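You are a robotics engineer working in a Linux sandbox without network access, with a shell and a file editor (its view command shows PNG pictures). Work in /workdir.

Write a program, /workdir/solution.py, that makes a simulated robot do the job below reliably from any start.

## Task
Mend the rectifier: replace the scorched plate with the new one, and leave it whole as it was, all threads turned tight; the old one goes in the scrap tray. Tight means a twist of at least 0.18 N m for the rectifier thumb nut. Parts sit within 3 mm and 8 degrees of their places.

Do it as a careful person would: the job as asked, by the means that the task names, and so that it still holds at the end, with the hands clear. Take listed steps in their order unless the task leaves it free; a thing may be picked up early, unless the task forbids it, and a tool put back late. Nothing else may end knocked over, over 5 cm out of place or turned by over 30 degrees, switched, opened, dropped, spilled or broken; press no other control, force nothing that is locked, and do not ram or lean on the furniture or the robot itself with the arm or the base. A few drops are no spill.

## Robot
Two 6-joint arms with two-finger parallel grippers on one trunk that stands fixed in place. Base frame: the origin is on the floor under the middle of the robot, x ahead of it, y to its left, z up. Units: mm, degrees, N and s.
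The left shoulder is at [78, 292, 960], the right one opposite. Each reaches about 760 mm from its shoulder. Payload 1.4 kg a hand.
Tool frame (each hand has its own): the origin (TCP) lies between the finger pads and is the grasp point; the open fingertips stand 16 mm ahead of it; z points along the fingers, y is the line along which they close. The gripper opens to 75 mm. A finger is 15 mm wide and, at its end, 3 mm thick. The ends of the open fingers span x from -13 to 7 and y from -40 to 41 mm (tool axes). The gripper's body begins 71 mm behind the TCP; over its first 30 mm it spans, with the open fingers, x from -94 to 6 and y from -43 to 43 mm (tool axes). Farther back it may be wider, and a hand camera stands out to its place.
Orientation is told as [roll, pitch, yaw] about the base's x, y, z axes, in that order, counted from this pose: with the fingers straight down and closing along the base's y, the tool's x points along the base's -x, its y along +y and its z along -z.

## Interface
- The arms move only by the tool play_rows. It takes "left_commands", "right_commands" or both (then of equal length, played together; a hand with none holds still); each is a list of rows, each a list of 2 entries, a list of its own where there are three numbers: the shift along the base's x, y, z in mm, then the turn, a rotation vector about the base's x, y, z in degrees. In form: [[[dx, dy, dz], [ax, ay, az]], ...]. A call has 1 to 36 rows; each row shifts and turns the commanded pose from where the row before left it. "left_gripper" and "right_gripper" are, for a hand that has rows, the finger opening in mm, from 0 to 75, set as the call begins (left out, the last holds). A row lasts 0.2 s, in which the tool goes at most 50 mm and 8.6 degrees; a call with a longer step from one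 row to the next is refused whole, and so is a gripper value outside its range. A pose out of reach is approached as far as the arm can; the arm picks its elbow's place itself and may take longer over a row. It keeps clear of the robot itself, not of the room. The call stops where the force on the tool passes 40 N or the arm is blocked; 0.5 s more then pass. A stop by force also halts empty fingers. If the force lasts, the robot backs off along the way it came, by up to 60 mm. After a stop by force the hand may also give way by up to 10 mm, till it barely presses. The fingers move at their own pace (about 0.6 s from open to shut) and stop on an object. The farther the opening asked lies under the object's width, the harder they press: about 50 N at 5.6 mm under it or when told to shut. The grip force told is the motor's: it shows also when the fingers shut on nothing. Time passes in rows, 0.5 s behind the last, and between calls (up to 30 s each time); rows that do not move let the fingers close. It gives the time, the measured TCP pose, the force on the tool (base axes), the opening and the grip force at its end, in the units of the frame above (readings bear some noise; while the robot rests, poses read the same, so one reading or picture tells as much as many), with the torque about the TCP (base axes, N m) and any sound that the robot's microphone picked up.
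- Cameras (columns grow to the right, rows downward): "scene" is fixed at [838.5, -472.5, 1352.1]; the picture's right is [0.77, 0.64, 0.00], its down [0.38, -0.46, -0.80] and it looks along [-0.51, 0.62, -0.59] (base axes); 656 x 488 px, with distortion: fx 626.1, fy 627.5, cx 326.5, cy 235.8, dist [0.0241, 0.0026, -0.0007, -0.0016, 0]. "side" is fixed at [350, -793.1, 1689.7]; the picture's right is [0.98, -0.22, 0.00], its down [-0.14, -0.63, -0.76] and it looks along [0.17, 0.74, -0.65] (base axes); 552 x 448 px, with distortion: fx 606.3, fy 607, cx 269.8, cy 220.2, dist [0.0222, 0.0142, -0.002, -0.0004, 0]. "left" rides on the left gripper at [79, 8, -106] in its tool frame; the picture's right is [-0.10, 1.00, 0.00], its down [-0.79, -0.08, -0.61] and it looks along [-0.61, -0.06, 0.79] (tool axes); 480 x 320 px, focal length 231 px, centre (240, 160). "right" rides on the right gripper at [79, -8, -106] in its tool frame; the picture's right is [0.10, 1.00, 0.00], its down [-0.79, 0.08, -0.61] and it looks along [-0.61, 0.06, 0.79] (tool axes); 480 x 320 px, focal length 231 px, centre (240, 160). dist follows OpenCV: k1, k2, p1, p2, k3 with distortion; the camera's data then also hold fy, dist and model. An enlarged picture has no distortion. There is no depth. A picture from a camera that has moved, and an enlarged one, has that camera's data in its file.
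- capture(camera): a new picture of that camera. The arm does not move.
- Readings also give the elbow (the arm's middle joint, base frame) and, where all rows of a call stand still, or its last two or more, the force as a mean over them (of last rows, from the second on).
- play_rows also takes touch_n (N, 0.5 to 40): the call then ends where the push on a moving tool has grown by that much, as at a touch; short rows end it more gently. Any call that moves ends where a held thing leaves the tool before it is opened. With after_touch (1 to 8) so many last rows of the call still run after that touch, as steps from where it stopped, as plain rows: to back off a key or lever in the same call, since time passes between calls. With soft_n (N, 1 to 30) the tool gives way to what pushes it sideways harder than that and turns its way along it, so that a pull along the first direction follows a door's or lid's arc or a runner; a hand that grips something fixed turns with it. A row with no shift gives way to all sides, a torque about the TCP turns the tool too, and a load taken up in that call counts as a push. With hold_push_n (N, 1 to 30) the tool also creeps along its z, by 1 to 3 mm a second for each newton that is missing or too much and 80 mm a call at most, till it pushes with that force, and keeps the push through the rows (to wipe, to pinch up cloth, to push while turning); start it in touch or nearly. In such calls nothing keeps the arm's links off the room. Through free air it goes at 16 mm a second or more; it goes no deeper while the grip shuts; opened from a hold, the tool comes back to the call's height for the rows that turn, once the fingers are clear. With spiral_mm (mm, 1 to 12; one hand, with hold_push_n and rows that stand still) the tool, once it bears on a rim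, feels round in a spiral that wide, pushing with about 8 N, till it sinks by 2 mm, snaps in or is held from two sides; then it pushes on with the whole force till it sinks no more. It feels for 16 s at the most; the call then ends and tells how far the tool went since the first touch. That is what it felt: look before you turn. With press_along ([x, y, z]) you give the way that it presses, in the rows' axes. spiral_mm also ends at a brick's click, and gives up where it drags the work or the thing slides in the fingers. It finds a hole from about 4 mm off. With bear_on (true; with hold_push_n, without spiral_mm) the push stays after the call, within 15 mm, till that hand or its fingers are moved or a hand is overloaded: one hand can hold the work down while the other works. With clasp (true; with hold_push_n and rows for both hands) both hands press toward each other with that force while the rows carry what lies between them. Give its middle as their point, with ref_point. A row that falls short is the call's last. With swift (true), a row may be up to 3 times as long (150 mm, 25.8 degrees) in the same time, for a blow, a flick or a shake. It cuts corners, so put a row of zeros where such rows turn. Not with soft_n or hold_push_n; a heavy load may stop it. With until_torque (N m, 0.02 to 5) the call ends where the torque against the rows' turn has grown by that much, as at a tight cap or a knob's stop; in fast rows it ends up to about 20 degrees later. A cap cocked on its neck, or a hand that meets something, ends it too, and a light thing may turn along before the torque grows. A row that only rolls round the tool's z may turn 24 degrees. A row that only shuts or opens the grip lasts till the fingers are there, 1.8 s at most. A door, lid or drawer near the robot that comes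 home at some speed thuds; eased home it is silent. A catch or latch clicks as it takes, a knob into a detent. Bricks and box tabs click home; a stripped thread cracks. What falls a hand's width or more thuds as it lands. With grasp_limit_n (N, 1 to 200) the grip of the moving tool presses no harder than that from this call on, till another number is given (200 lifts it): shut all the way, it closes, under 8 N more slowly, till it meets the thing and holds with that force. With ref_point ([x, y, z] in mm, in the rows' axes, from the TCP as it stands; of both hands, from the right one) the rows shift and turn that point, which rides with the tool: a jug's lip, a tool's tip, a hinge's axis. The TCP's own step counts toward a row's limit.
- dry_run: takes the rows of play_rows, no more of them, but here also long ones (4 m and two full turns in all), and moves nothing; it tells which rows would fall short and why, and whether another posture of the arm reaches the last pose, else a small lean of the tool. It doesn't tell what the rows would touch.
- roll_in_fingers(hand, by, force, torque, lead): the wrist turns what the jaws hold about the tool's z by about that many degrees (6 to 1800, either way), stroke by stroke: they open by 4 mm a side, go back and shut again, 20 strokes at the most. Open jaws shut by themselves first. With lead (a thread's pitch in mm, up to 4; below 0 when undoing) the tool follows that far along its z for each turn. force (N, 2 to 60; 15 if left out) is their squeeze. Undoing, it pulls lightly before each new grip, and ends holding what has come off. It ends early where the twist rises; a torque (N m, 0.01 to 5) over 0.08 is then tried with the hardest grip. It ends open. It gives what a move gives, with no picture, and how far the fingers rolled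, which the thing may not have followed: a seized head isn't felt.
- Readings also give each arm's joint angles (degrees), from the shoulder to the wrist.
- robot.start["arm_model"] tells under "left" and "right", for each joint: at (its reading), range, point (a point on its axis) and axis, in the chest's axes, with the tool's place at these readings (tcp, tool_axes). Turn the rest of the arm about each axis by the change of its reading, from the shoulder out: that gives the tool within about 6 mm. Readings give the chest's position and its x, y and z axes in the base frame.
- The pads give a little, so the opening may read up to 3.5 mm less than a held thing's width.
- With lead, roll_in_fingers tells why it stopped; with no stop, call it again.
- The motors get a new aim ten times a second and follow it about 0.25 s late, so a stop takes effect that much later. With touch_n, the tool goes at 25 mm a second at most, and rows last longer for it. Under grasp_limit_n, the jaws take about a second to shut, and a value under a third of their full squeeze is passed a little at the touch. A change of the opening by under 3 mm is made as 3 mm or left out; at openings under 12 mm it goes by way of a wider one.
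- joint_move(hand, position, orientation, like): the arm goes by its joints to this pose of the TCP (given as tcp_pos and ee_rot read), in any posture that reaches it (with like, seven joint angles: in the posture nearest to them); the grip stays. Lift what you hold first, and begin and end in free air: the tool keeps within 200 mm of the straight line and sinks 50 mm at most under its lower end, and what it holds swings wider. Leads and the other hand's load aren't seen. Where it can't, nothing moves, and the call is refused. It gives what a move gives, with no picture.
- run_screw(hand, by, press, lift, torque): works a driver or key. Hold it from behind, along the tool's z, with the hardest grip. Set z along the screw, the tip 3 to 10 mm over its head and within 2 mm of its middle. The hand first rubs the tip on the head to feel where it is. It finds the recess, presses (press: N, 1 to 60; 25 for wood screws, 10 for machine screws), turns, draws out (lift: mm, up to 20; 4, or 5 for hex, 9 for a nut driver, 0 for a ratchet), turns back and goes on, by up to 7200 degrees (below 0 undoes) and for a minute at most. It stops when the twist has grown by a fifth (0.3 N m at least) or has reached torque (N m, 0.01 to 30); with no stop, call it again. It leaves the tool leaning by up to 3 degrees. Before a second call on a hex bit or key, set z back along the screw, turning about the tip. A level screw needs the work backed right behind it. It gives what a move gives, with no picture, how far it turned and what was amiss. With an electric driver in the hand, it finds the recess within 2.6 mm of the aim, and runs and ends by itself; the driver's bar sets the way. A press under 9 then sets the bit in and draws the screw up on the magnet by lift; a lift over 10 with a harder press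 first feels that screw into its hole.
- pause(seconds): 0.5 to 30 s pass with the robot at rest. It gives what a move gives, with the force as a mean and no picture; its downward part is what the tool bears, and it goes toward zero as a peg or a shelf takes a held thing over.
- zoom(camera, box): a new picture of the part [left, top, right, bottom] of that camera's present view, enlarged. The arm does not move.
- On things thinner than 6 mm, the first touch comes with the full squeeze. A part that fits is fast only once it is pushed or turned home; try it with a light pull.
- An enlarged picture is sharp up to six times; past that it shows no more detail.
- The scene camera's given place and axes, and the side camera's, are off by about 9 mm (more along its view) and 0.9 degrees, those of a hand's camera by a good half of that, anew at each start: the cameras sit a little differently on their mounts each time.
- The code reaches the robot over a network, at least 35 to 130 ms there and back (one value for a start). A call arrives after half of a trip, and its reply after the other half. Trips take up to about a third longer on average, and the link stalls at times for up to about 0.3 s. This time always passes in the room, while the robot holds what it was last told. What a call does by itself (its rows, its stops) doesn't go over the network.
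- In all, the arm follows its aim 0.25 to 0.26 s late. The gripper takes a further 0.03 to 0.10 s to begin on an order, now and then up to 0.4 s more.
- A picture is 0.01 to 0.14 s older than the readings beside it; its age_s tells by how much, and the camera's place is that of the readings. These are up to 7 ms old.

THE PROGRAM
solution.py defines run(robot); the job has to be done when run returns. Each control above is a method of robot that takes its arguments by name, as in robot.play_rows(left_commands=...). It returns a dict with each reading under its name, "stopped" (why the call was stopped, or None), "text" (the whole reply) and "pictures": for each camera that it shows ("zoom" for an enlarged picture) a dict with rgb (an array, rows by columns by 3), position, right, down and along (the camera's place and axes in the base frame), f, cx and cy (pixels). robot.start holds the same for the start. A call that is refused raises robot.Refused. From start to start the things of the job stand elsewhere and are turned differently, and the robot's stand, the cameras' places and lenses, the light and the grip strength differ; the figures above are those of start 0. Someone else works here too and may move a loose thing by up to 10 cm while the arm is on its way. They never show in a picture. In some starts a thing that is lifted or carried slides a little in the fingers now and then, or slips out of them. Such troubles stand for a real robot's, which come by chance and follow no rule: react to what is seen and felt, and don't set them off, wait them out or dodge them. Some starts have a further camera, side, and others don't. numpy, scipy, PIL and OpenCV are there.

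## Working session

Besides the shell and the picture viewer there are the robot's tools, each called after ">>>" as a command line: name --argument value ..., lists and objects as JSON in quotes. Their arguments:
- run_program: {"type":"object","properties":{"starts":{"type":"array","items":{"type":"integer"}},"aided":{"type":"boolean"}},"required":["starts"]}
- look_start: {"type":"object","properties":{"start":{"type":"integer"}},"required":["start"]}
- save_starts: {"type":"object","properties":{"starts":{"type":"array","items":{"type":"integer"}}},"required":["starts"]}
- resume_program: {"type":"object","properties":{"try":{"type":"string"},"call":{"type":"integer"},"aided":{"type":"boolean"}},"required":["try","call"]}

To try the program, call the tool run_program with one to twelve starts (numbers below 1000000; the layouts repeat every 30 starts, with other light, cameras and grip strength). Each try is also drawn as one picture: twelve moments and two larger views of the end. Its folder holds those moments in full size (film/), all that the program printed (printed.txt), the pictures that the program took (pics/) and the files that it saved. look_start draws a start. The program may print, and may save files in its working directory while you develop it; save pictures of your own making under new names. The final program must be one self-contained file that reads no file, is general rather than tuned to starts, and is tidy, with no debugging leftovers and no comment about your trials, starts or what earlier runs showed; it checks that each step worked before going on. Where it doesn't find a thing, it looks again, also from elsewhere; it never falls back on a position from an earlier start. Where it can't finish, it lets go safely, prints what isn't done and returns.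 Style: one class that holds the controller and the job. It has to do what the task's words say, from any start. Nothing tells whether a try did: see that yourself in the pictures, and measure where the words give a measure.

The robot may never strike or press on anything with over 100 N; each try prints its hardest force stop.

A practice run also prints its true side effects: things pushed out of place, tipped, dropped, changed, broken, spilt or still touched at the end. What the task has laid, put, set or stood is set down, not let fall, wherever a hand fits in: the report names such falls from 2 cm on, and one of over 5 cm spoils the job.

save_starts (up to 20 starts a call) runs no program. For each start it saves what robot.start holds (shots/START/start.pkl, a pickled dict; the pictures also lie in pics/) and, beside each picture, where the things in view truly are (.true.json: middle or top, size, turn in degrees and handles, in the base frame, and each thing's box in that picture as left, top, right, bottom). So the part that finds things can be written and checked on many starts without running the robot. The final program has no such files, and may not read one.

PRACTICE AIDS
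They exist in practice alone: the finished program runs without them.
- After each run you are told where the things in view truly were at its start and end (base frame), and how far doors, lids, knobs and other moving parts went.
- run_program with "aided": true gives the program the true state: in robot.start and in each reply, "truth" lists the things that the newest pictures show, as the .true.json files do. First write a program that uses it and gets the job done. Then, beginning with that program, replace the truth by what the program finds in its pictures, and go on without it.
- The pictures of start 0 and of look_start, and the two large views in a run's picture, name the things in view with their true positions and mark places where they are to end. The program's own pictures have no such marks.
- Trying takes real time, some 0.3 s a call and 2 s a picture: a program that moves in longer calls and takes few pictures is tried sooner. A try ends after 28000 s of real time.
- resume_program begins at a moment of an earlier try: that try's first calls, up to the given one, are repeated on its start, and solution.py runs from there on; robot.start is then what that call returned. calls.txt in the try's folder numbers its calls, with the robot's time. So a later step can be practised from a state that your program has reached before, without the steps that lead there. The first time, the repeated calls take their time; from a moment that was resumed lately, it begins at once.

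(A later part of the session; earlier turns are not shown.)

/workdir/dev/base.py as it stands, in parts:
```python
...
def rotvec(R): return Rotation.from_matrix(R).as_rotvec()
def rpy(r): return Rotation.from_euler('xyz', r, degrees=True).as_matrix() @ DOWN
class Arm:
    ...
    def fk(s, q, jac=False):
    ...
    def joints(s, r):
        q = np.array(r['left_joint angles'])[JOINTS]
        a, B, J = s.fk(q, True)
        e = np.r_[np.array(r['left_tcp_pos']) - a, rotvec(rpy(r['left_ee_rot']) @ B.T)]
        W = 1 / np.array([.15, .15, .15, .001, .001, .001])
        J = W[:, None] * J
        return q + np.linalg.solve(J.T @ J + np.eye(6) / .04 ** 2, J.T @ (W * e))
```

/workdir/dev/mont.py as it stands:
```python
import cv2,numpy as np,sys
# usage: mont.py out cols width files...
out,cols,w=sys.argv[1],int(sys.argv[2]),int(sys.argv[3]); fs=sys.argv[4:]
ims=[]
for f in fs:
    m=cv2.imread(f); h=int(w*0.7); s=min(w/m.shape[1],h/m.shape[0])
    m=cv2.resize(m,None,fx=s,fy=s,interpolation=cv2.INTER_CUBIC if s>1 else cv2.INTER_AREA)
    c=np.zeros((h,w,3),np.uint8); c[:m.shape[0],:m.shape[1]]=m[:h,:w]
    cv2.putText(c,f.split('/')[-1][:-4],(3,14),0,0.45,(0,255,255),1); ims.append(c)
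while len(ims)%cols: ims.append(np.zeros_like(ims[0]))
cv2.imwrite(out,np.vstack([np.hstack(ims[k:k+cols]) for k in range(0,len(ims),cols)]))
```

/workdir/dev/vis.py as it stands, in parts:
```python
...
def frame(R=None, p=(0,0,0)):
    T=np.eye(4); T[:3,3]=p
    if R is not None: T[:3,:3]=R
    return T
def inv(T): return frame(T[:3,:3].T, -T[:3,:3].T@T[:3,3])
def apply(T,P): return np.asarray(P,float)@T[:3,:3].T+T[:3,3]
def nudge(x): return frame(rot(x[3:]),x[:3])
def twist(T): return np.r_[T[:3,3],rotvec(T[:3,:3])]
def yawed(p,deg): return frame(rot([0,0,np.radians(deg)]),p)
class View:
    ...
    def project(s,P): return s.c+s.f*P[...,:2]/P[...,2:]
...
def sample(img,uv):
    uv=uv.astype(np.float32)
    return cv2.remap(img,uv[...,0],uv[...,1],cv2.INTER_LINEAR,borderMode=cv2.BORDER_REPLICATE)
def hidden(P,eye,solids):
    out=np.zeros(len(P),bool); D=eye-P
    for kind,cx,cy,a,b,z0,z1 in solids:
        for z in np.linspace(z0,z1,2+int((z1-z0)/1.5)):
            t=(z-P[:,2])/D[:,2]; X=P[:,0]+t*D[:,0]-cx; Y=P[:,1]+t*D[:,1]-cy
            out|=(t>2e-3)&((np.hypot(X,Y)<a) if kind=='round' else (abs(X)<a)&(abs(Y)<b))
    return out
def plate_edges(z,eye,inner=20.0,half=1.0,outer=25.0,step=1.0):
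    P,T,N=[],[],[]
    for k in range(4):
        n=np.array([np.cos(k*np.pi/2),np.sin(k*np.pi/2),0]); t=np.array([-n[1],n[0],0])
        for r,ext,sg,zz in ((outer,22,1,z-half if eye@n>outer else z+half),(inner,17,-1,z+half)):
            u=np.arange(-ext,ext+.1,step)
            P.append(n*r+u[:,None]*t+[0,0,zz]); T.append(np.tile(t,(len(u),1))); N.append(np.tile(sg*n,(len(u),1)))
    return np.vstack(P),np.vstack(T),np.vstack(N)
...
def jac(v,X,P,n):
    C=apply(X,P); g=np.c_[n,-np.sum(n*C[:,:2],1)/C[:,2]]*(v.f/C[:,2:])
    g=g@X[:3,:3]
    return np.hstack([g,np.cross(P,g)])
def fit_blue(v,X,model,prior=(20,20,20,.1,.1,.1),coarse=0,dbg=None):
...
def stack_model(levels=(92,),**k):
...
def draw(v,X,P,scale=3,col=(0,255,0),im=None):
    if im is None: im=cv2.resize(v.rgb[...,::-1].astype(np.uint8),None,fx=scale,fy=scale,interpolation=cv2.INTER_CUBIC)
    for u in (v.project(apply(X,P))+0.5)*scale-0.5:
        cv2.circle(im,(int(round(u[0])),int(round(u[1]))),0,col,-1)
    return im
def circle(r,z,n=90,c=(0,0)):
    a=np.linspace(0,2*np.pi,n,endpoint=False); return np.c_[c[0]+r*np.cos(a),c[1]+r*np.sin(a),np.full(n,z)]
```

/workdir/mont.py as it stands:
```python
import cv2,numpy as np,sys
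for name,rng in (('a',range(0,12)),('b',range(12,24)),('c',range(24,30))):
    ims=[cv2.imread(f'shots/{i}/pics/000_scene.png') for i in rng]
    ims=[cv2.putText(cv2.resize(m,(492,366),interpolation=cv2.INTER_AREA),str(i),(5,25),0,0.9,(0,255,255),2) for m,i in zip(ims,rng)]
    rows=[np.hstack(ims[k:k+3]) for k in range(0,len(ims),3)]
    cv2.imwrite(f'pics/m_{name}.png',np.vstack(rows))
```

```bash
cd /workdir
cat > dev/an4.py <<'E'
import sys,glob; sys.path.insert(0,'dev')
from vis import *
np.set_printoptions(precision=2,suppress=True,linewidth=200)
def new_model(eye):
    P,T,N=plate_edges(20,eye); ok=~hidden(P,eye,[('round',0,0,11.5,0,20,24)]); return P[ok],T[ok],N[ok]
out={}
for run in sorted(glob.glob('runs/008_*')):
    s,log=pickle.load(open(run+'/log.pkl','rb')); A=Arm(s)
    g=lambda n:[t for t in s['truth'] if t['name']==n][0]['centre']
    c=g('scorched plate'); S=yawed([c[0],c[1],740],-45); c=g('new plate'); Nw=yawed([c[0],c[1],740],-45); D=[]
    for tag,q,r in log:
        if tag=='go': last=r; continue
        if tag=='side': cv2.imwrite(f'pics/side{run[-2:]}.png',r['pictures']['zoom']['rgb'][...,::-1]); print({k:v for k,v in r['pictures']['zoom'].items() if k!='rgb'},last['left_tcp_pos'],last['left_ee_rot']); continue
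        v=View(r['pictures']['zoom'])
        O=Nw if tag=='new' else S
        X,H,fr,rms=fit_blue(v,inv(v.told)@O,new_model if tag=='new' else stack_model((92,60,44)),coarse=90)
        C=O@inv(X); tip=apply(inv(v.told),np.array(last['left_tcp_pos']))
        D.append(dict(tag=tag,q=A.joints(last),qc=q,X=X,H=H,fr=fr,rms=rms,told=v.told,tool=frame(rpy(last['left_ee_rot']),last['left_tcp_pos'])))
        if run.endswith('t3'): print(tag,D[-1]['q'].round(0),np.r_[apply(C,tip)-last['left_tcp_pos'],np.degrees(rotvec(C[:3,:3]@v.told[:3,:3].T)),fr,rms])
    out[run]=(s,S,Nw,D)
    print(run,np.array([d['fr'] for d in D]))
pickle.dump(out,open('dev/calib.pkl','wb'))
E
python3 dev/an4.py; python3 dev/mont.py pics/a.png 2 800 pics/side*.png
```

```text
{'position': array([ 955.9, -563.5, 1082.5]), 'right': array([0.71, 0.71, 0.  ]), 'down': array([ 0.18, -0.18, -0.97]), 'along': array([-0.68,  0.68, -0.26]), 'f': 2662.6, 'cx': -126.9, 'cy': 630.0, 'age_s': 0.091} [404.5, 197.8, 955.5] [-0.3, 0.5, 34.8]
runs/008_start12 [0.95 0.92 0.94 0.76 0.94 0.87 0.73 0.85 0.96 0.98 0.81 0.94 1.   0.99 0.99 0.99 1.   0.98 0.99 0.98 1.   0.94 0.94 0.96 0.94 0.95 0.94 0.94 0.94 0.94 0.93 0.93 0.95]
{'position': array([ 251.3, -655.3, 1054. ]), 'right': array([ 0.93, -0.37,  0.  ]), 'down': array([-0.05, -0.13, -0.99]), 'along': array([ 0.36,  0.92, -0.14]), 'f': 2964.8, 'cx': 862.7, 'cy': 385.3, 'age_s': 0.072} [405.3, 197.6, 954.2] [-0.8, -0.1, -10.3]
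runs/008_start15 [0.98 0.97 0.98 0.85 0.97 0.87 0.79 0.93 0.75 0.97 0.99 0.83 0.98 1.   1.   1.   1.   1.   1.   1.   1.   1.   0.98 0.98 0.98 0.98 0.98 0.98 0.98 0.98 0.98 0.98 0.97 0.97]
{'position': array([ 814. , -507.2, 1805.2]), 'right': array([0.69, 0.72, 0.  ]), 'down': array([ 0.59, -0.56, -0.59]), 'along': array([-0.43,  0.41, -0.81]), 'f': 2969.4, 'cx': -286.6, 'cy': 625.1, 'age_s': 0.089} [397.1, 197.8, 962.8] [-0.8, -0.1, 29.1]
runs/008_start16 [0.98 0.97 0.98 0.83 0.62 0.69 0.96 0.84 0.7  0.83 0.7  0.92 0.92 0.83 0.97 0.97 1.   0.99 0.98 0.99 0.99 0.93 0.99 0.94 0.97 0.97 0.95 0.96 0.97 0.96 0.98 0.97 0.98 0.97 0.97 0.96]
stack [  9.  23.  86.  53.  79. -34.] [ 0.78  5.24  5.4   0.66  0.07 -1.16  0.96  0.35]
stack [  9.  24.  86.  53.  79. -34.] [ 1.55  7.44  5.28  0.62  0.08 -0.96  0.94  0.29]
stack [  6.  17.  85.  63.  78. -36.] [ 1.91  4.3   4.15  0.6   0.11 -1.33  0.96  0.31]
stack [  7.  27.  83.  63.  73. -65.] [ 4.63  5.05  6.04  0.69 -0.37 -0.63  0.86  0.42]
stack [  7.  35.  70.  75.  71. -92.] [ 7.79  2.08  5.82 -0.7  -0.17 -1.53  0.6   0.49]
stack [  6.  36.  61.  84.  71. -94.] [ 7.02  0.4   6.08 -0.18 -0.57 -1.38  0.58  0.42]
stack [ 10.  25.  88.  53.  78. -34.] [ 1.62  7.05  4.31  0.58  0.03 -1.03  0.93  0.32]
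stack [12. 22. 92. 48. 88. -3.] [-3.58  8.29  5.25  0.51  0.19 -1.56  0.88  0.41]
stack [14. 23. 88. 50. 99. 27.] [-6.93  6.36  5.32  0.29  0.8  -1.19  0.67  0.41]
stack [ 17.  26.  84.  58. 106.  54.] [-7.86  3.49  5.1   0.31  1.19 -1.21  0.86  0.46]
stack [14. 25. 79. 67. 91.  4.] [-2.5   6.67  5.41  0.25  0.56 -1.72  0.72  0.42]
stack [ 10.  28.  68.  80.  88. -35.] [ 2.72  3.51  5.06  0.38  0.15 -1.25  0.9   0.39]
stack [  6.  14. 106.  34.  69. -35.] [ 0.3   5.73  3.18  0.82 -0.01 -1.23  0.94  0.34]
stack [ -4.  19.  76.  75.  62. -71.] [ 3.04  2.65  5.86  0.46 -0.79 -0.55  0.81  0.35]
stack [ 10.  23.  87.  53.  78. -35.] [ 1.7   6.95  5.36  0.52  0.07 -1.2   0.96  0.33]
new [-23.  -7. 121.  57.  72. -66.] [ 2.31  3.15  2.97 -0.38 -0.77 -0.94  1.    0.25]
new [-12.   5. 131.  32.  73. -55.] [ 1.88  4.22  5.06  0.09 -0.76 -0.82  1.    0.3 ]
new [ -5.  16. 131.  21.  74. -49.] [ 2.1   5.38  5.26 -0.09 -0.5  -0.88  0.99  0.33]
new [ -5.  15. 132.  21.  74. -49.] [ 2.08  5.02  5.21  0.04 -0.45 -0.85  0.99  0.32]
new [ -5.  15. 133.  15.  81. -25.] [-1.37  5.66  6.07  0.11  0.11 -1.14  1.    0.42]
new [ -5.  17. 128.  29.  72. -74.] [ 5.03  2.15  6.12  0.16 -0.61 -1.08  0.99  0.27]
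new [ -1.  21. 118.  41.  89. -46.] [ 4.16  3.79  5.29 -0.65 -0.41 -1.02  1.    0.3 ]
new [-13.   8. 137.  19.  66. -54.] [ 1.74  3.5   4.37  0.03 -0.59 -1.02  0.98  0.34]
new [-21.  -6. 122.  56.  71. -64.] [ 1.98  2.73  2.71 -0.41 -1.04 -1.02  1.    0.25]
back [  9.  21.  90.  51.  78. -35.] [ 1.02  4.95  5.26  0.58 -0.03 -1.28  0.94  0.32]
back [  9.  21.  90.  51.  78. -35.] [ 1.6   6.45  5.13  0.52  0.02 -1.03  0.92  0.34]
back [  9.  23.  90.  51.  78. -35.] [ 1.46  5.45  4.47  0.51  0.08 -1.25  0.92  0.32]
back [  9.  21.  90.  51.  78. -35.] [ 1.23  5.43  5.26  0.55 -0.   -1.27  0.93  0.32]
back [  9.  22.  90.  51.  78. -35.] [ 1.43  5.71  5.3   0.53 -0.03 -1.17  0.91  0.32]
back [  9.  22.  89.  51.  78. -35.] [ 1.01  5.17  5.69  0.57 -0.07 -1.28  0.93  0.34]
back [  9.  22.  90.  52.  78. -35.] [ 1.21  5.62  5.29  0.54 -0.01 -1.19  0.92  0.32]
back [  9.  22.  90.  51.  78. -35.] [ 1.63  5.68  5.39  0.55 -0.12 -1.16  0.93  0.35]
back [  9.  22.  90.  51.  78. -35.] [ 1.35  6.38  5.28  0.76 -0.03 -1.15  0.93  0.33]
back [  9.  22.  90.  52.  78. -35.] [ 1.3   5.73  5.39  0.51 -0.02 -1.16  0.92  0.32]
back [  9.  22.  90.  52.  78. -34.] [ 1.36  6.09  5.43  0.56  0.03 -1.01  0.93  0.33]
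back [  9.  22.  90.  52.  78. -35.] [ 1.43  5.76  5.37  0.64 -0.03 -1.19  0.92  0.33]
{'position': array([ 259.5, -602.9, 1053.7]), 'right': array([ 0.98, -0.22,  0.  ]), 'down': array([-0.04, -0.16, -0.99]), 'along': array([ 0.22,  0.96, -0.16]), 'f': 2969.4, 'cx': 425.7, 'cy': 461.0, 'age_s': 0.08} [400.0, 202.0, 960.2] [-0.9, -0.9, -10.7]
runs/008_start3 [0.96 0.94 0.96 0.86 0.6  0.58 0.93 0.88 0.67 0.86 0.72 0.9  0.94 0.81 0.96 1.   1.   0.99 0.99 1.   0.99 1.   0.98 1.   0.94 0.92 0.92 0.93 0.91 0.93 0.92 0.93 0.93 0.92 0.93 0.92]
```

View /workdir/pics/a.png

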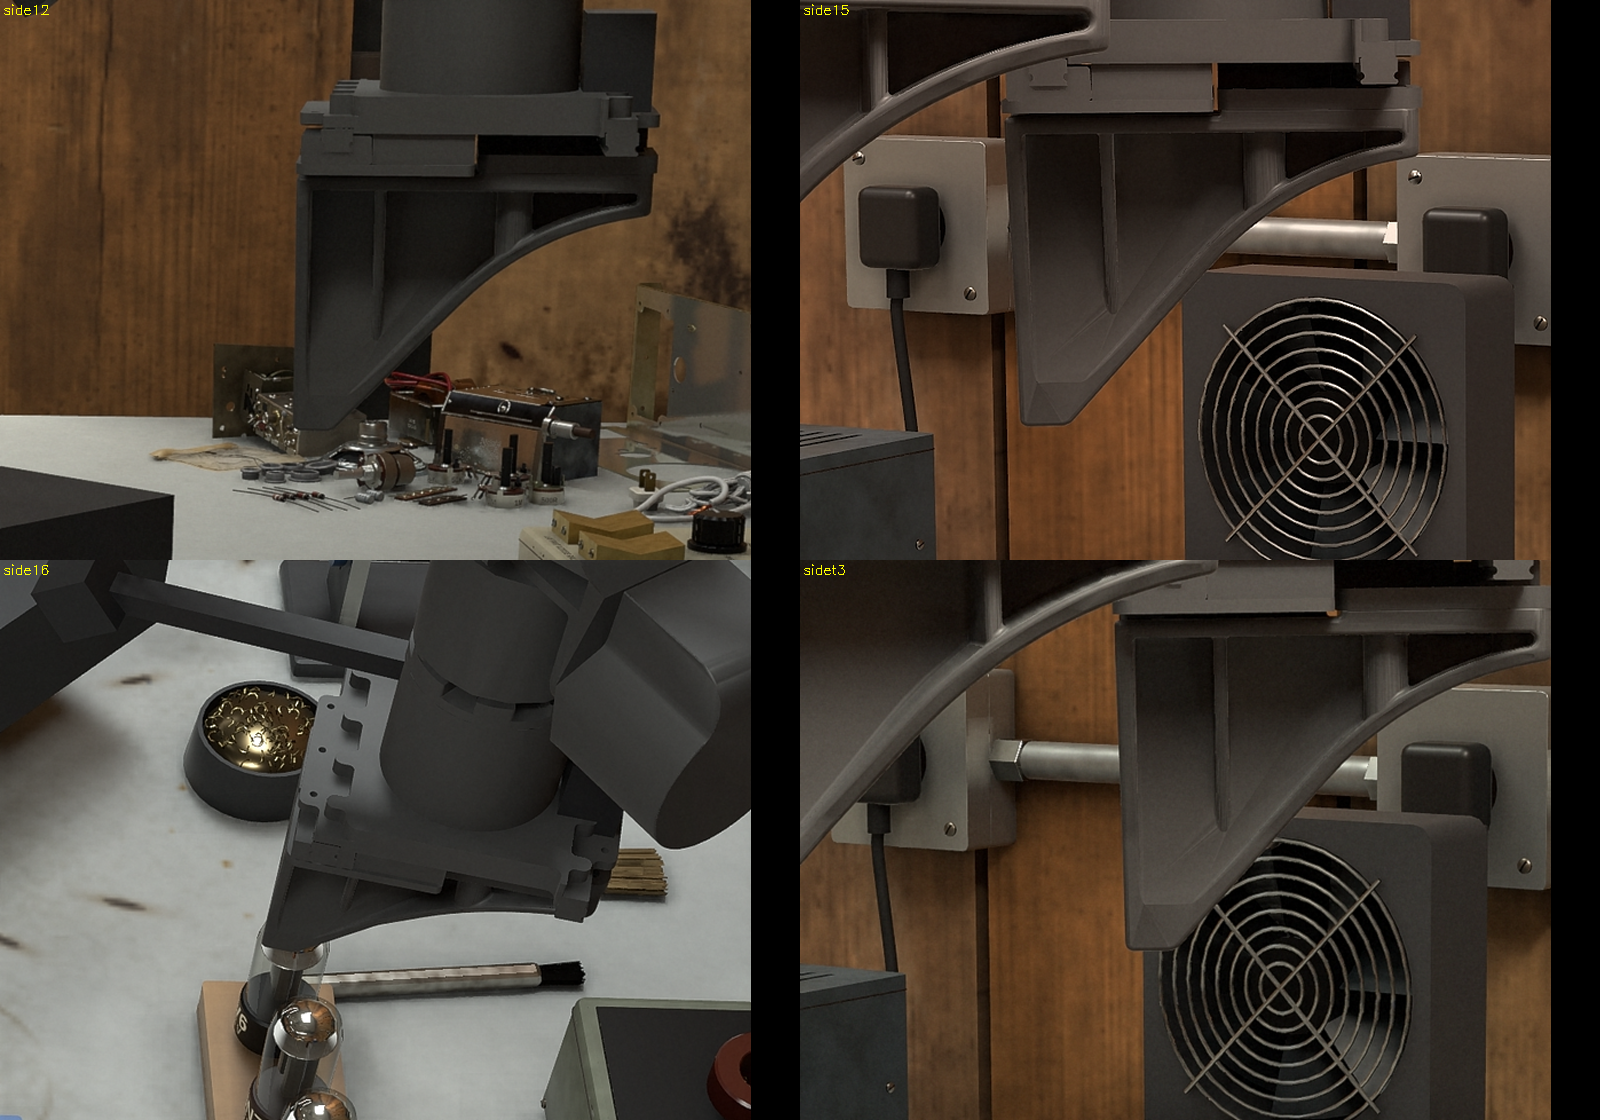

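```bash
cd /workdir; cat > dev/an5.py <<'E'
import sys,glob; sys.path.insert(0,'dev')
from vis import *
from scipy.optimize import least_squares
np.set_printoptions(precision=2,suppress=True,linewidth=200)
out=pickle.load(open('dev/calib.pkl','rb'))
def levers(A,q):
    p,R,J=A.fk(q,True); w=-60*0+R@np.array([-44,0,-110.]); 
    return np.degrees(J[2]+np.cross(J[3:].T,w)[:,2])   # d z_com / d q  (mm/rad)
for run,(s,S,Nw,D) in out.items():
    A=Arm(s); M0=inv(D[0]['tool'])@D[0]['told']
    for d in D: d['lev']=levers(A,d['q'])/400; d['sg']=np.clip((d['qc']-d['q'])/(0.5*np.array([.3,1.2,.65,.75,.8,.8])),-1,1)
    print(run,M0[:3,3])
    for name,use in (('mount',(0,0,0)),('off',(1,0,0)),('off+sag',(1,1,0)),('off+sag+back',(1,1,1))):
        def errs(x):
            E=[]
            for d in D:
                q=d['q']+use[0]*x[6:12]-use[1]*x[12:18]*d['lev']-use[2]*x[18:24]*d['sg']
                p,R=A.fk(q); C=frame(R,p)@M0@nudge(x[:6]*[1,1,1,.01745,.01745,.01745])
                O=(Nw@nudge(np.r_[x[26:28],0,0,0,0]) if d['tag']=='new' else S@nudge(np.r_[x[24:26],0,0,0,0]))
                E.append(twist(inv(d['X'])@inv(C)@O))
            return np.array(E)
        def f(x):
            E=errs(x); r=[]
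            for d,e in zip(D,E):
                Cv=np.linalg.inv(d['H'])+np.diag([.3,.3,.3,.001,.001,.001])**2
                r.append(np.linalg.solve(np.linalg.cholesky(Cv),e))
            return np.r_[np.concatenate(r),x/np.r_[4,4,4,.5,.5,.5,[2]*6,[2]*6,[.5]*6,[.3]*4]]
        r=least_squares(f,np.zeros(28),loss='soft_l1',max_nfev=12); E=errs(r.x)
        # error at the landmark itself
        E2=np.array([e[:3]+np.cross(e[3:],[0,0,20 if d['tag']=='new' else 100]) for d,e in zip(D,E)])
        print('  ',name,'rms',E2.std(0),np.degrees(E[:,3:].std(0)),'max',abs(E2).max(0))
        if use[1]: print('      mount',r.x[:6],'off',r.x[6:12],'sag',r.x[12:18],'back',r.x[18:24])
E
python3 dev/an5.py
```

```text
runs/008_start12 [  79.67    8.91 -106.5 ]
   mount rms [1.03 1.67 1.05] [0.45 0.55 0.15] max [3.4  5.42 3.24]
   off rms [0.67 1.17 0.62] [0.15 0.33 0.15] max [1.57 2.89 1.49]
   off+sag rms [1.15 4.18 2.63] [0.34 0.35 0.15] max [ 2.06 13.73  9.1 ]
      mount [ 0.04  0.43  1.04  1.04  0.5  -0.11] off [ 0.92  1.54 -0.75 -1.05  1.27  0.37] sag [-0.    0.34 -0.69 -0.13 -0.02 -0.  ] back [ 0.  0. -0.  0. -0. -0.]
   off+sag+back rms [1.34 3.15 2.95] [0.28 0.37 0.18] max [ 2.49 12.24  9.81]
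      mount [-0.04  0.22  0.69  0.68  0.68  0.09] off [ 0.93  1.2  -0.68 -1.09  1.09  0.46] sag [ 0.    0.65 -0.53 -0.1  -0.01 -0.  ] back [0.28 0.08 0.03 0.01 0.18 0.21]
runs/008_start15 [  79.5     9.04 -106.1 ]
   mount rms [0.85 0.96 0.51] [0.21 0.34 0.17] max [1.98 1.96 1.43]
   off rms [0.71 1.07 0.5 ] [0.23 0.3  0.17] max [1.94 2.26 1.25]
   off+sag rms [0.85 0.97 0.47] [0.12 0.31 0.17] max [1.71 2.45 1.26]
      mount [ 0.42  5.42 12.38 -0.04 -0.61  0.43] off [ 0.36 -0.36  0.29 -0.91  0.67 -1.78] sag [-0.   -0.27  1.36 -1.17 -0.75 -0.  ] back [ 0. -0.  0. -0. -0.  0.]
   off+sag+back rms [1.16 3.01 1.25] [0.27 0.33 0.12] max [ 2.88 11.71  3.73]
      mount [ 0.61  1.85  2.62 -0.55  0.25  0.38] off [ 1.52  1.03 -0.42 -0.04  0.88 -1.32] sag [ 0.    0.03 -0.67 -0.25 -0.16  0.  ] back [ 0.16  0.04  0.03 -0.04 -0.    0.04]
runs/008_start16 [  80.08    8.01 -106.47]
   mount rms [3.17 5.09 1.08] [1.33 0.75 0.33] max [10.78 20.24  2.84]
   off rms [1.09 0.93 0.8 ] [0.25 0.42 0.26] max [3.66 2.06 2.52]
   off+sag rms [1.75 0.8  1.  ] [0.25 0.39 0.26] max [7.17 1.63 3.43]
      mount [ 1.97 -3.    3.59  0.19 -0.12 -0.34] off [-0.57  0.51 -1.91  3.1   1.96  2.03] sag [-0.    0.08  0.89  2.44 -2.19 -0.  ] back [-0.  0.  0. -0.  0.  0.]
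   off+sag+back rms [1.24 0.71 1.54] [0.25 0.43 0.23] max [5.04 1.69 5.71]
      mount [ 0.07  0.64  1.23  0.22  0.37 -1.03] off [-0.54  1.51 -1.6   2.5   1.97  1.24] sag [ 0.   -0.1   0.34  0.9  -0.4   0.  ] back [ 0.12  0.05  0.    0.01 -0.01  0.02]
runs/008_start3 [  79.8     9.07 -106.07]
   mount rms [1.21 0.85 0.57] [0.19 0.45 0.23] max [4.37 2.09 1.39]
   off rms [1.25 0.97 0.76] [0.18 0.36 0.23] max [3.97 2.93 1.97]
   off+sag rms [1.09 0.77 0.58] [0.2  0.28 0.22] max [3.6  2.19 1.86]
      mount [ 1.93  1.66 -3.57  0.35  1.12 -0.49] off [-0.11 -1.09 -0.39  0.84 -0.47 -2.44] sag [-0.    0.8   0.27  2.43  0.19 -0.  ] back [ 0.  0.  0. -0. -0. -0.]
   off+sag+back rms [1.28 0.55 0.5 ] [0.24 0.3  0.2 ] max [5.09 1.61 1.31]
      mount [ 1.82  1.81 -4.96  0.54  0.75 -0.38] off [ 0.   -0.97 -0.58  0.41 -0.39 -1.94] sag [ 0.    0.8   0.59  2.45  0.54 -0.  ] back [0.12 0.06 0.02 0.01 0.06 0.06]
```

```bash
cd /workdir; python3 - <<'E'
s=open('dev/an5.py').read()
s=s.replace("r=least_squares(f,np.zeros(28),loss='soft_l1',max_nfev=12); E=errs(r.x)","""class r: x=np.zeros(28)
        for it in range(5):
            r0=f(r.x); J=np.array([(f(r.x+1e-3*e)-r0)/1e-3 for e in np.eye(28)]).T
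            w=np.ones(len(r0))
            if it>1: w[:-28]=np.repeat(1/(1+(r0[:-28].reshape(-1,6)**2).sum(1)/25),6)
            r.x=r.x-np.linalg.solve(J.T@(w[:,None]*J),J.T@(w*r0))
        E=errs(r.x)""").replace("    A=Arm(s);","    D=[d for d in D if d['fr']>.8]\n    A=Arm(s);")
s+="    if run.endswith('t3'): print(np.c_[E2,np.degrees(E[:,3:]),[d['q'][5] for d in D]][:22])\n"
open('dev/an5.py','w').write(s)
E
python3 dev/an5.py
```

```text
runs/008_start12 [  79.67    8.91 -106.5 ]
   mount rms [1.01 1.41 0.99] [0.35 0.47 0.14] max [3.52 4.78 3.52]
   off rms [0.66 1.17 0.61] [0.15 0.33 0.14] max [1.61 2.9  1.77]
   off+sag rms [0.7  1.16 0.48] [0.16 0.27 0.14] max [2.06 3.04 1.14]
      mount [ 1.79 -0.61 16.1  -0.02 -0.18 -0.24] off [ 0.68 -0.38  0.1   0.01  2.06  0.38] sag [0.   0.17 0.76 1.04 3.11 0.  ] back [0. 0. 0. 0. 0. 0.]
   off+sag+back rms [0.52 0.69 0.48] [0.14 0.26 0.14] max [1.38 1.51 1.35]
      mount [ 1.05 -0.96 15.63  0.17 -0.18 -0.21] off [ 0.66 -0.44  0.05 -0.07  2.04  0.43] sag [0.   0.26 0.67 0.89 2.85 0.  ] back [0.17 0.03 0.01 0.07 0.17 0.13]
runs/008_start15 [  79.5     9.04 -106.1 ]
   mount rms [0.8  0.93 0.48] [0.19 0.31 0.17] max [1.72 2.27 1.34]
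   off rms [0.74 0.96 0.36] [0.13 0.3  0.16] max [1.46 2.47 0.73]
   off+sag rms [0.75 0.97 0.37] [0.14 0.25 0.16] max [1.64 2.56 0.76]
      mount [-1.05  3.93 14.75 -0.29 -0.09  0.17] off [ 0.34 -1.3   0.56 -0.32  0.6  -2.38] sag [0.   0.55 0.32 1.08 3.45 0.  ] back [0. 0. 0. 0. 0. 0.]
   off+sag+back rms [0.47 0.54 0.38] [0.12 0.25 0.11] max [1.13 1.27 1.  ]
      mount [-1.43  3.67 13.69 -0.28 -0.04  0.22] off [ 0.39 -1.02  0.41 -0.19  0.61 -2.28] sag [0.   0.53 0.04 0.89 3.61 0.  ] back [0.15 0.05 0.02 0.01 0.07 0.03]
runs/008_start16 [  80.08    8.01 -106.47]
   mount rms [2.13 4.96 0.86] [0.99 0.56 0.22] max [ 5.82 22.31  2.74]
   off rms [1.33 1.05 1.21] [0.22 0.45 0.2 ] max [4.54 2.64 4.19]
   off+sag rms [1.23 0.91 1.19] [0.21 0.41 0.2 ] max [4.9  2.27 4.23]
      mount [ 1.93  0.06  3.71  0.45 -0.11 -0.32] off [-0.66  0.76 -1.16  2.26  1.87  1.98] sag [ 0.    0.06  0.11  3.9  -1.58  0.  ] back [0. 0. 0. 0. 0. 0.]
   off+sag+back rms [1.19 0.67 1.18] [0.19 0.41 0.18] max [4.64 1.73 4.42]
      mount [ 2.05 -0.12  3.17  0.52 -0.1  -0.33] off [-0.61  0.77 -1.25  2.2   1.86  2.09] sag [ 0.    0.13  0.18  3.72 -1.66  0.  ] back [0.13 0.06 0.02 0.02 0.01 0.08]
runs/008_start3 [  79.8     9.07 -106.07]
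   mount rms [1.48 0.76 0.54] [0.12 0.46 0.19] max [4.85 1.79 1.39]
   off rms [0.96 0.79 0.54] [0.12 0.34 0.18] max [3.04 2.4  1.5 ]
   off+sag rms [1.01 0.74 0.57] [0.17 0.3  0.18] max [3.3  2.17 1.68]
      mount [ 3.67  3.23 -3.96  0.38  0.4   0.27] off [-0.23 -0.85 -0.14  0.43 -0.48 -1.48] sag [ 0.    0.67  0.21  2.47  1.11 -0.  ] back [0. 0. 0. 0. 0. 0.]
   off+sag+back rms [0.92 0.55 0.56] [0.15 0.29 0.15] max [3.92 1.64 1.85]
      mount [ 3.24  3.36 -4.58  0.4   0.44  0.32] off [-0.19 -0.7  -0.3   0.43 -0.48 -1.43] sag [ 0.    0.71  0.25  2.42  0.48 -0.  ] back [ 0.14  0.05  0.01 -0.    0.07  0.07]
[[  0.85  -0.72   0.17   0.04  -0.02  -0.21 -34.  ]
 [ -0.2    0.33   0.08  -0.06   0.04   0.05 -34.  ]
 [  0.43   0.03  -0.69  -0.04   0.1   -0.13 -36.41]
 [ -0.92   0.98   0.52   0.3    0.36   0.18 -65.08]
 [ -0.41   0.43  -0.23   0.06   0.05   0.15 -34.29]
 [ -0.97  -0.44   1.07   0.23  -0.43  -0.38  -3.49]
 [  0.31  -0.55   0.17   0.17  -0.05  -0.04  54.3 ]
 [  0.77  -0.12  -0.59  -0.05   0.02  -0.01 -34.59]
 [  0.19   0.42  -0.24   0.02  -0.06  -0.15 -34.61]
 [  0.34  -0.74   0.27   0.14   0.1    0.26 -70.91]
 [ -0.2    0.32   0.26  -0.06   0.09  -0.05 -34.57]
 [  3.92  -1.64  -1.75  -0.4   -0.82  -0.14 -65.89]
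 [  1.08  -0.04  -0.71  -0.03  -0.47   0.24 -55.42]
 [ -0.22   0.28  -0.32  -0.2   -0.42   0.24 -48.89]
 [ -0.1   -0.03  -0.25  -0.15  -0.32   0.19 -48.69]
 [ -0.45  -0.45   0.33  -0.27  -0.29   0.06 -24.71]
 [ -0.17   0.36  -0.18  -0.1    0.02  -0.   -73.8 ]
 [  0.36   0.08  -0.44  -0.32  -0.55   0.26 -46.01]
 [  1.21  -0.43  -0.71  -0.25  -0.58  -0.02 -54.39]
 [  2.48  -0.72  -1.85  -0.23  -0.85   0.12 -64.  ]
 [ -0.22   0.62   0.16   0.09   0.07   0.08 -35.12]
 [ -0.18   0.2   -0.19  -0.03   0.06   0.06 -35.1 ]]
```

```bash
cd /workdir; cat > dev/an6.py <<'E'
import sys,glob; sys.path.insert(0,'dev')
from vis import *
np.set_printoptions(precision=3,suppress=True,linewidth=200)
def new_model(eye):
    P,T,N=plate_edges(20,eye); ok=~hidden(P,eye,[('round',0,0,11.5,0,20,24)]); return P[ok],T[ok],N[ok]
for run in sorted(glob.glob('runs/008_*')):
    s,log=pickle.load(open(run+'/log.pkl','rb')); A=Arm(s)
    g=lambda n:[t for t in s['truth'] if t['name']==n][0]['centre']
    c=g('scorched plate'); S=yawed([c[0],c[1],740],-45); c=g('new plate'); Nw=yawed([c[0],c[1],740],-45)
    for want in ('new','stack'):
      Hs=0;bs=0;k=0
      for tag,q,r in log:
        if tag!=want: continue
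        v=View(r['pictures']['zoom']); O=Nw if tag=='new' else S; dbg={}
        X,H,fr,rms=fit_blue(v,inv(v.told)@O,new_model if tag=='new' else stack_model((92,)),coarse=90,dbg=dbg)
        if fr<.85: continue
        m=dbg['inl']; P=dbg['P'][m]; n=dbg['n'][m]; r_=dbg['r'][m]; J=jac(v,X,P,n)
        z=20 if tag=='new' else 92
        inner=abs(P[:,:2]).max(1)<20.5; ax=abs(P[:,:2]).argmax(1); o=np.zeros_like(P); o[np.arange(len(P)),ax]=np.sign(P[np.arange(len(P)),ax])
        G=np.c_[inner*np.sum(J[:,:3]*o,1), inner*J[:,2], (P[:,2]<z)*J[:,2], np.ones(len(P))]
        Q=np.eye(len(P))-J@np.linalg.pinv(J); Hs=Hs+G.T@Q@G; bs=bs+G.T@Q@r_; k+=1
        if tag=='new' and k==3:
            im=draw(v,X,P,scale=3); cv2.imwrite(f'pics/n{run[-2:]}.png',im)
      print(run,want,k,'d_inner, dz_inner, dz_bottom, pxbias',np.linalg.solve(Hs,bs),'no px',np.linalg.solve(Hs[:3,:3],bs[:3]))
E
python3 dev/an6.py; python3 dev/mont.py pics/a.png 2 800 pics/n??.png
```

```text
runs/008_start12 new 9 d_inner, dz_inner, dz_bottom, pxbias [-0.127  0.13   0.32  -0.329] no px [0.097 0.303 0.558]
runs/008_start12 stack 12 d_inner, dz_inner, dz_bottom, pxbias [ 0.02   0.014  0.104 -0.23 ] no px [0.183 0.099 0.205]
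runs/008_start15 new 9 d_inner, dz_inner, dz_bottom, pxbias [-0.122  0.089  0.352 -0.298] no px [0.08  0.24  0.543]
runs/008_start15 stack 13 d_inner, dz_inner, dz_bottom, pxbias [-0.021 -0.078  0.013 -0.268] no px [0.17  0.016 0.112]
runs/008_start16 new 9 d_inner, dz_inner, dz_bottom, pxbias [-0.199  0.018  0.109 -0.513] no px [0.183 0.314 0.53 ]
runs/008_start16 stack 10 d_inner, dz_inner, dz_bottom, pxbias [ 0.036  0.034 -0.139 -0.318] no px [0.285 0.162 0.027]
runs/008_start3 new 9 d_inner, dz_inner, dz_bottom, pxbias [-0.1    0.196  0.354 -0.255] no px [0.091 0.339 0.55 ]
runs/008_start3 stack 14 d_inner, dz_inner, dz_bottom, pxbias [0.182 0.126 0.313 0.077] no px [0.122 0.097 0.279]
```

View /workdir/pics/a.png

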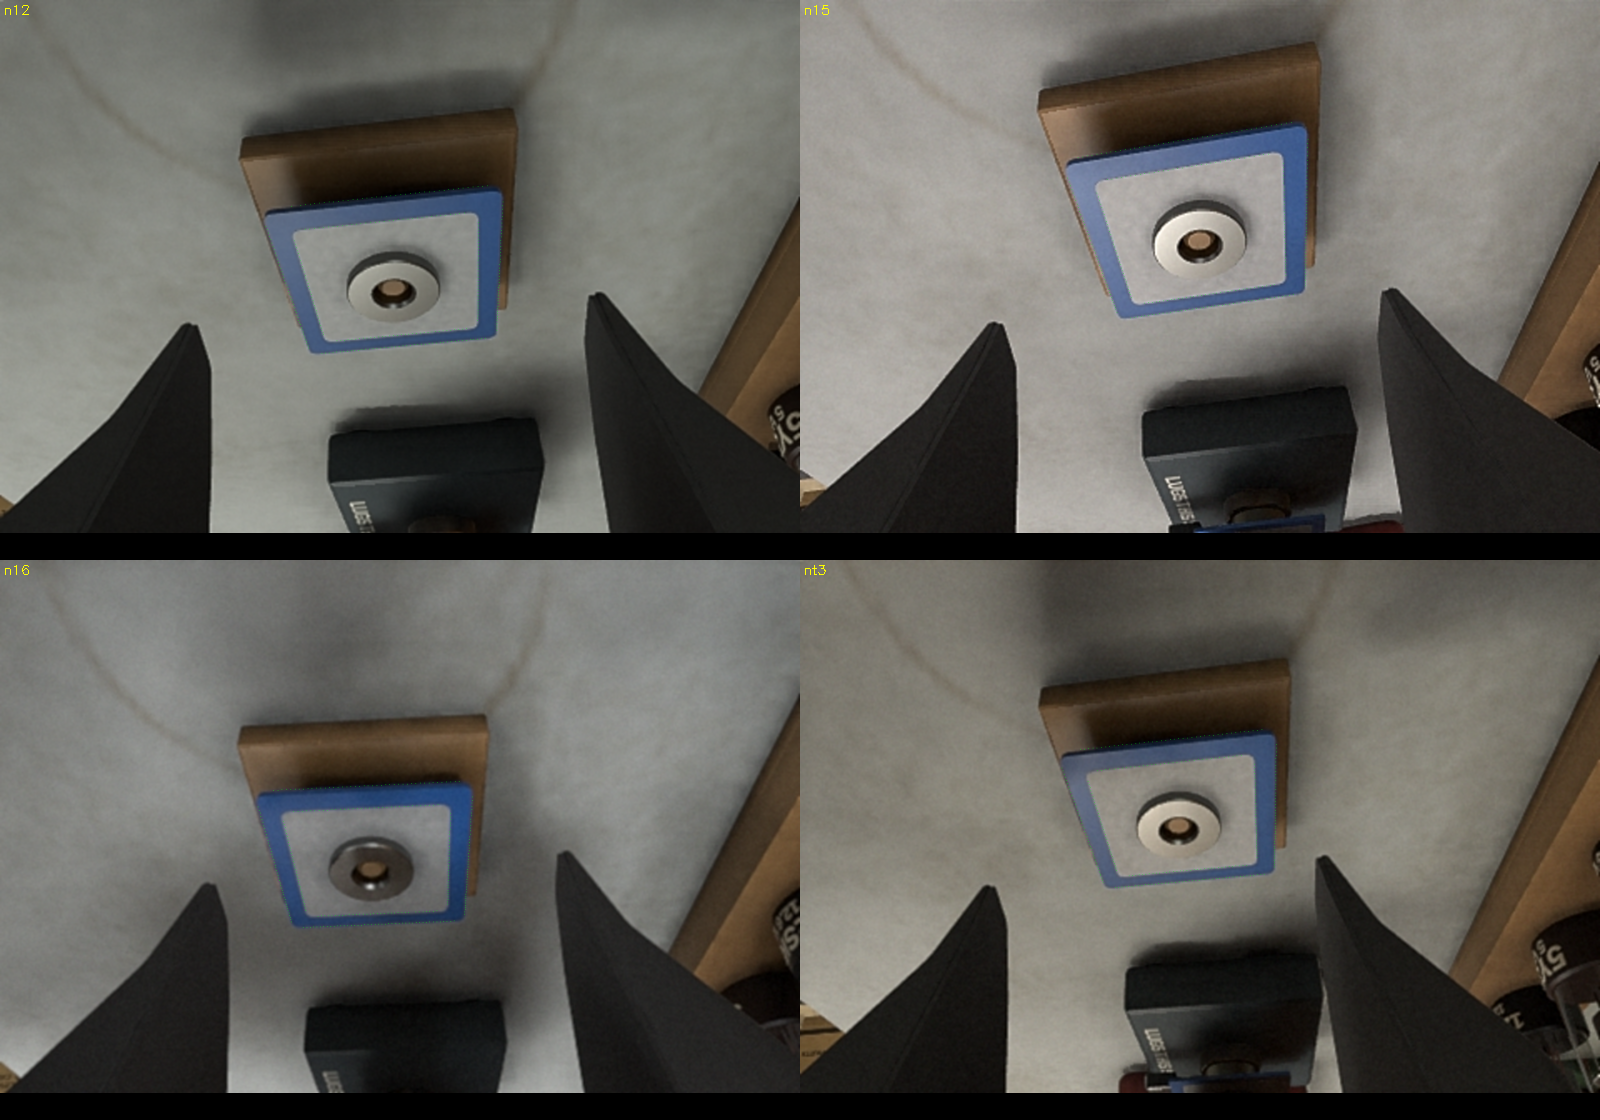

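```bash
cd /workdir
cat > dev/top.py <<'E'
import sys,glob,json; sys.path.insert(0,'dev')
from vis import *
ims=[]
for i in (5,18,16,23):
    s=pickle.load(open(f'shots/{i}/start.pkl','rb')); v=View(s['pictures']['scene'])
    c=[t for t in json.load(open(f'shots/{i}/pics/000_scene.true.json'))['things'] if t['name']=='scorched plate'][0]['centre']
    S=yawed([c[0],c[1],740],-45)
    X,Y=np.meshgrid(np.arange(-450,400),np.arange(300,-260,-1)); P=np.stack([X,Y,0*X],-1)
    im=sample(v.rgb,v.project(apply(inv(v.told)@S,P)))[...,::-1].astype(np.uint8).copy()
    for x in range(-400,400,100):
        for y in range(-200,300,100): cv2.drawMarker(im,(x+450,300-y),(0,255,0) if x or y else (0,0,255),0,8)
    o=apply(inv(S),[60,300,740])
    for r in (250,560): cv2.circle(im,(int(o[0]+450),int(300-o[1])),r,(255,0,255),1)
    ims.append(im)
cv2.imwrite('pics/a.png',np.vstack([np.hstack(ims[:2]),np.hstack(ims[2:])]))
for i in range(30):
    T={t['name']:t for f in glob.glob(f'shots/{i}/pics/*.true.json') for t in json.load(open(f))['things']}
    c=T['scorched plate']['centre']; S=yawed([c[0],c[1],740],-45); t=np.array(T['scrap']['top'])
    print(i,apply(inv(S),t)[:2].round(),round(np.hypot(t[0]-60,t[1]-300)),end=' | ')
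E
python3 dev/top.py
```

```text
0 [160. -57.] 643 | 1 [138. -84.] 605 | 2 [173.  44.] 644 | 3 [129. -18.] 532 | 4 [147. -72.] 616 | 5 [168. -30.] 597 | 6 [158.  35.] 627 | 7 [141.  27.] 609 | 8 [172.  21.] 680 | 9 [  37. -115.] 462 | 10 [153. -10.] 624 | 11 [177. -38.] 652 | 12 [144. -64.] 657 | 13 [174. -10.] 577 | 14 [180. -83.] 591 | 15 [162.  36.] 653 | 16 [179. -84.] 589 | 17 [142. -56.] 553 | 18 [139.  -2.] 577 | 19 [175. -33.] 637 | 20 [173. -15.] 574 | 21 [141. -76.] 653 | 22 [139. -50.] 595 | 23 [159.  19.] 575 | 24 [165. -47.] 581 | 25 [164. -54.] 579 | 26 [155. -60.] 577 | 27 [176. -63.] 586 | 28 [168. -33.] 595 | 29 [180. -56.] 567 | 
```

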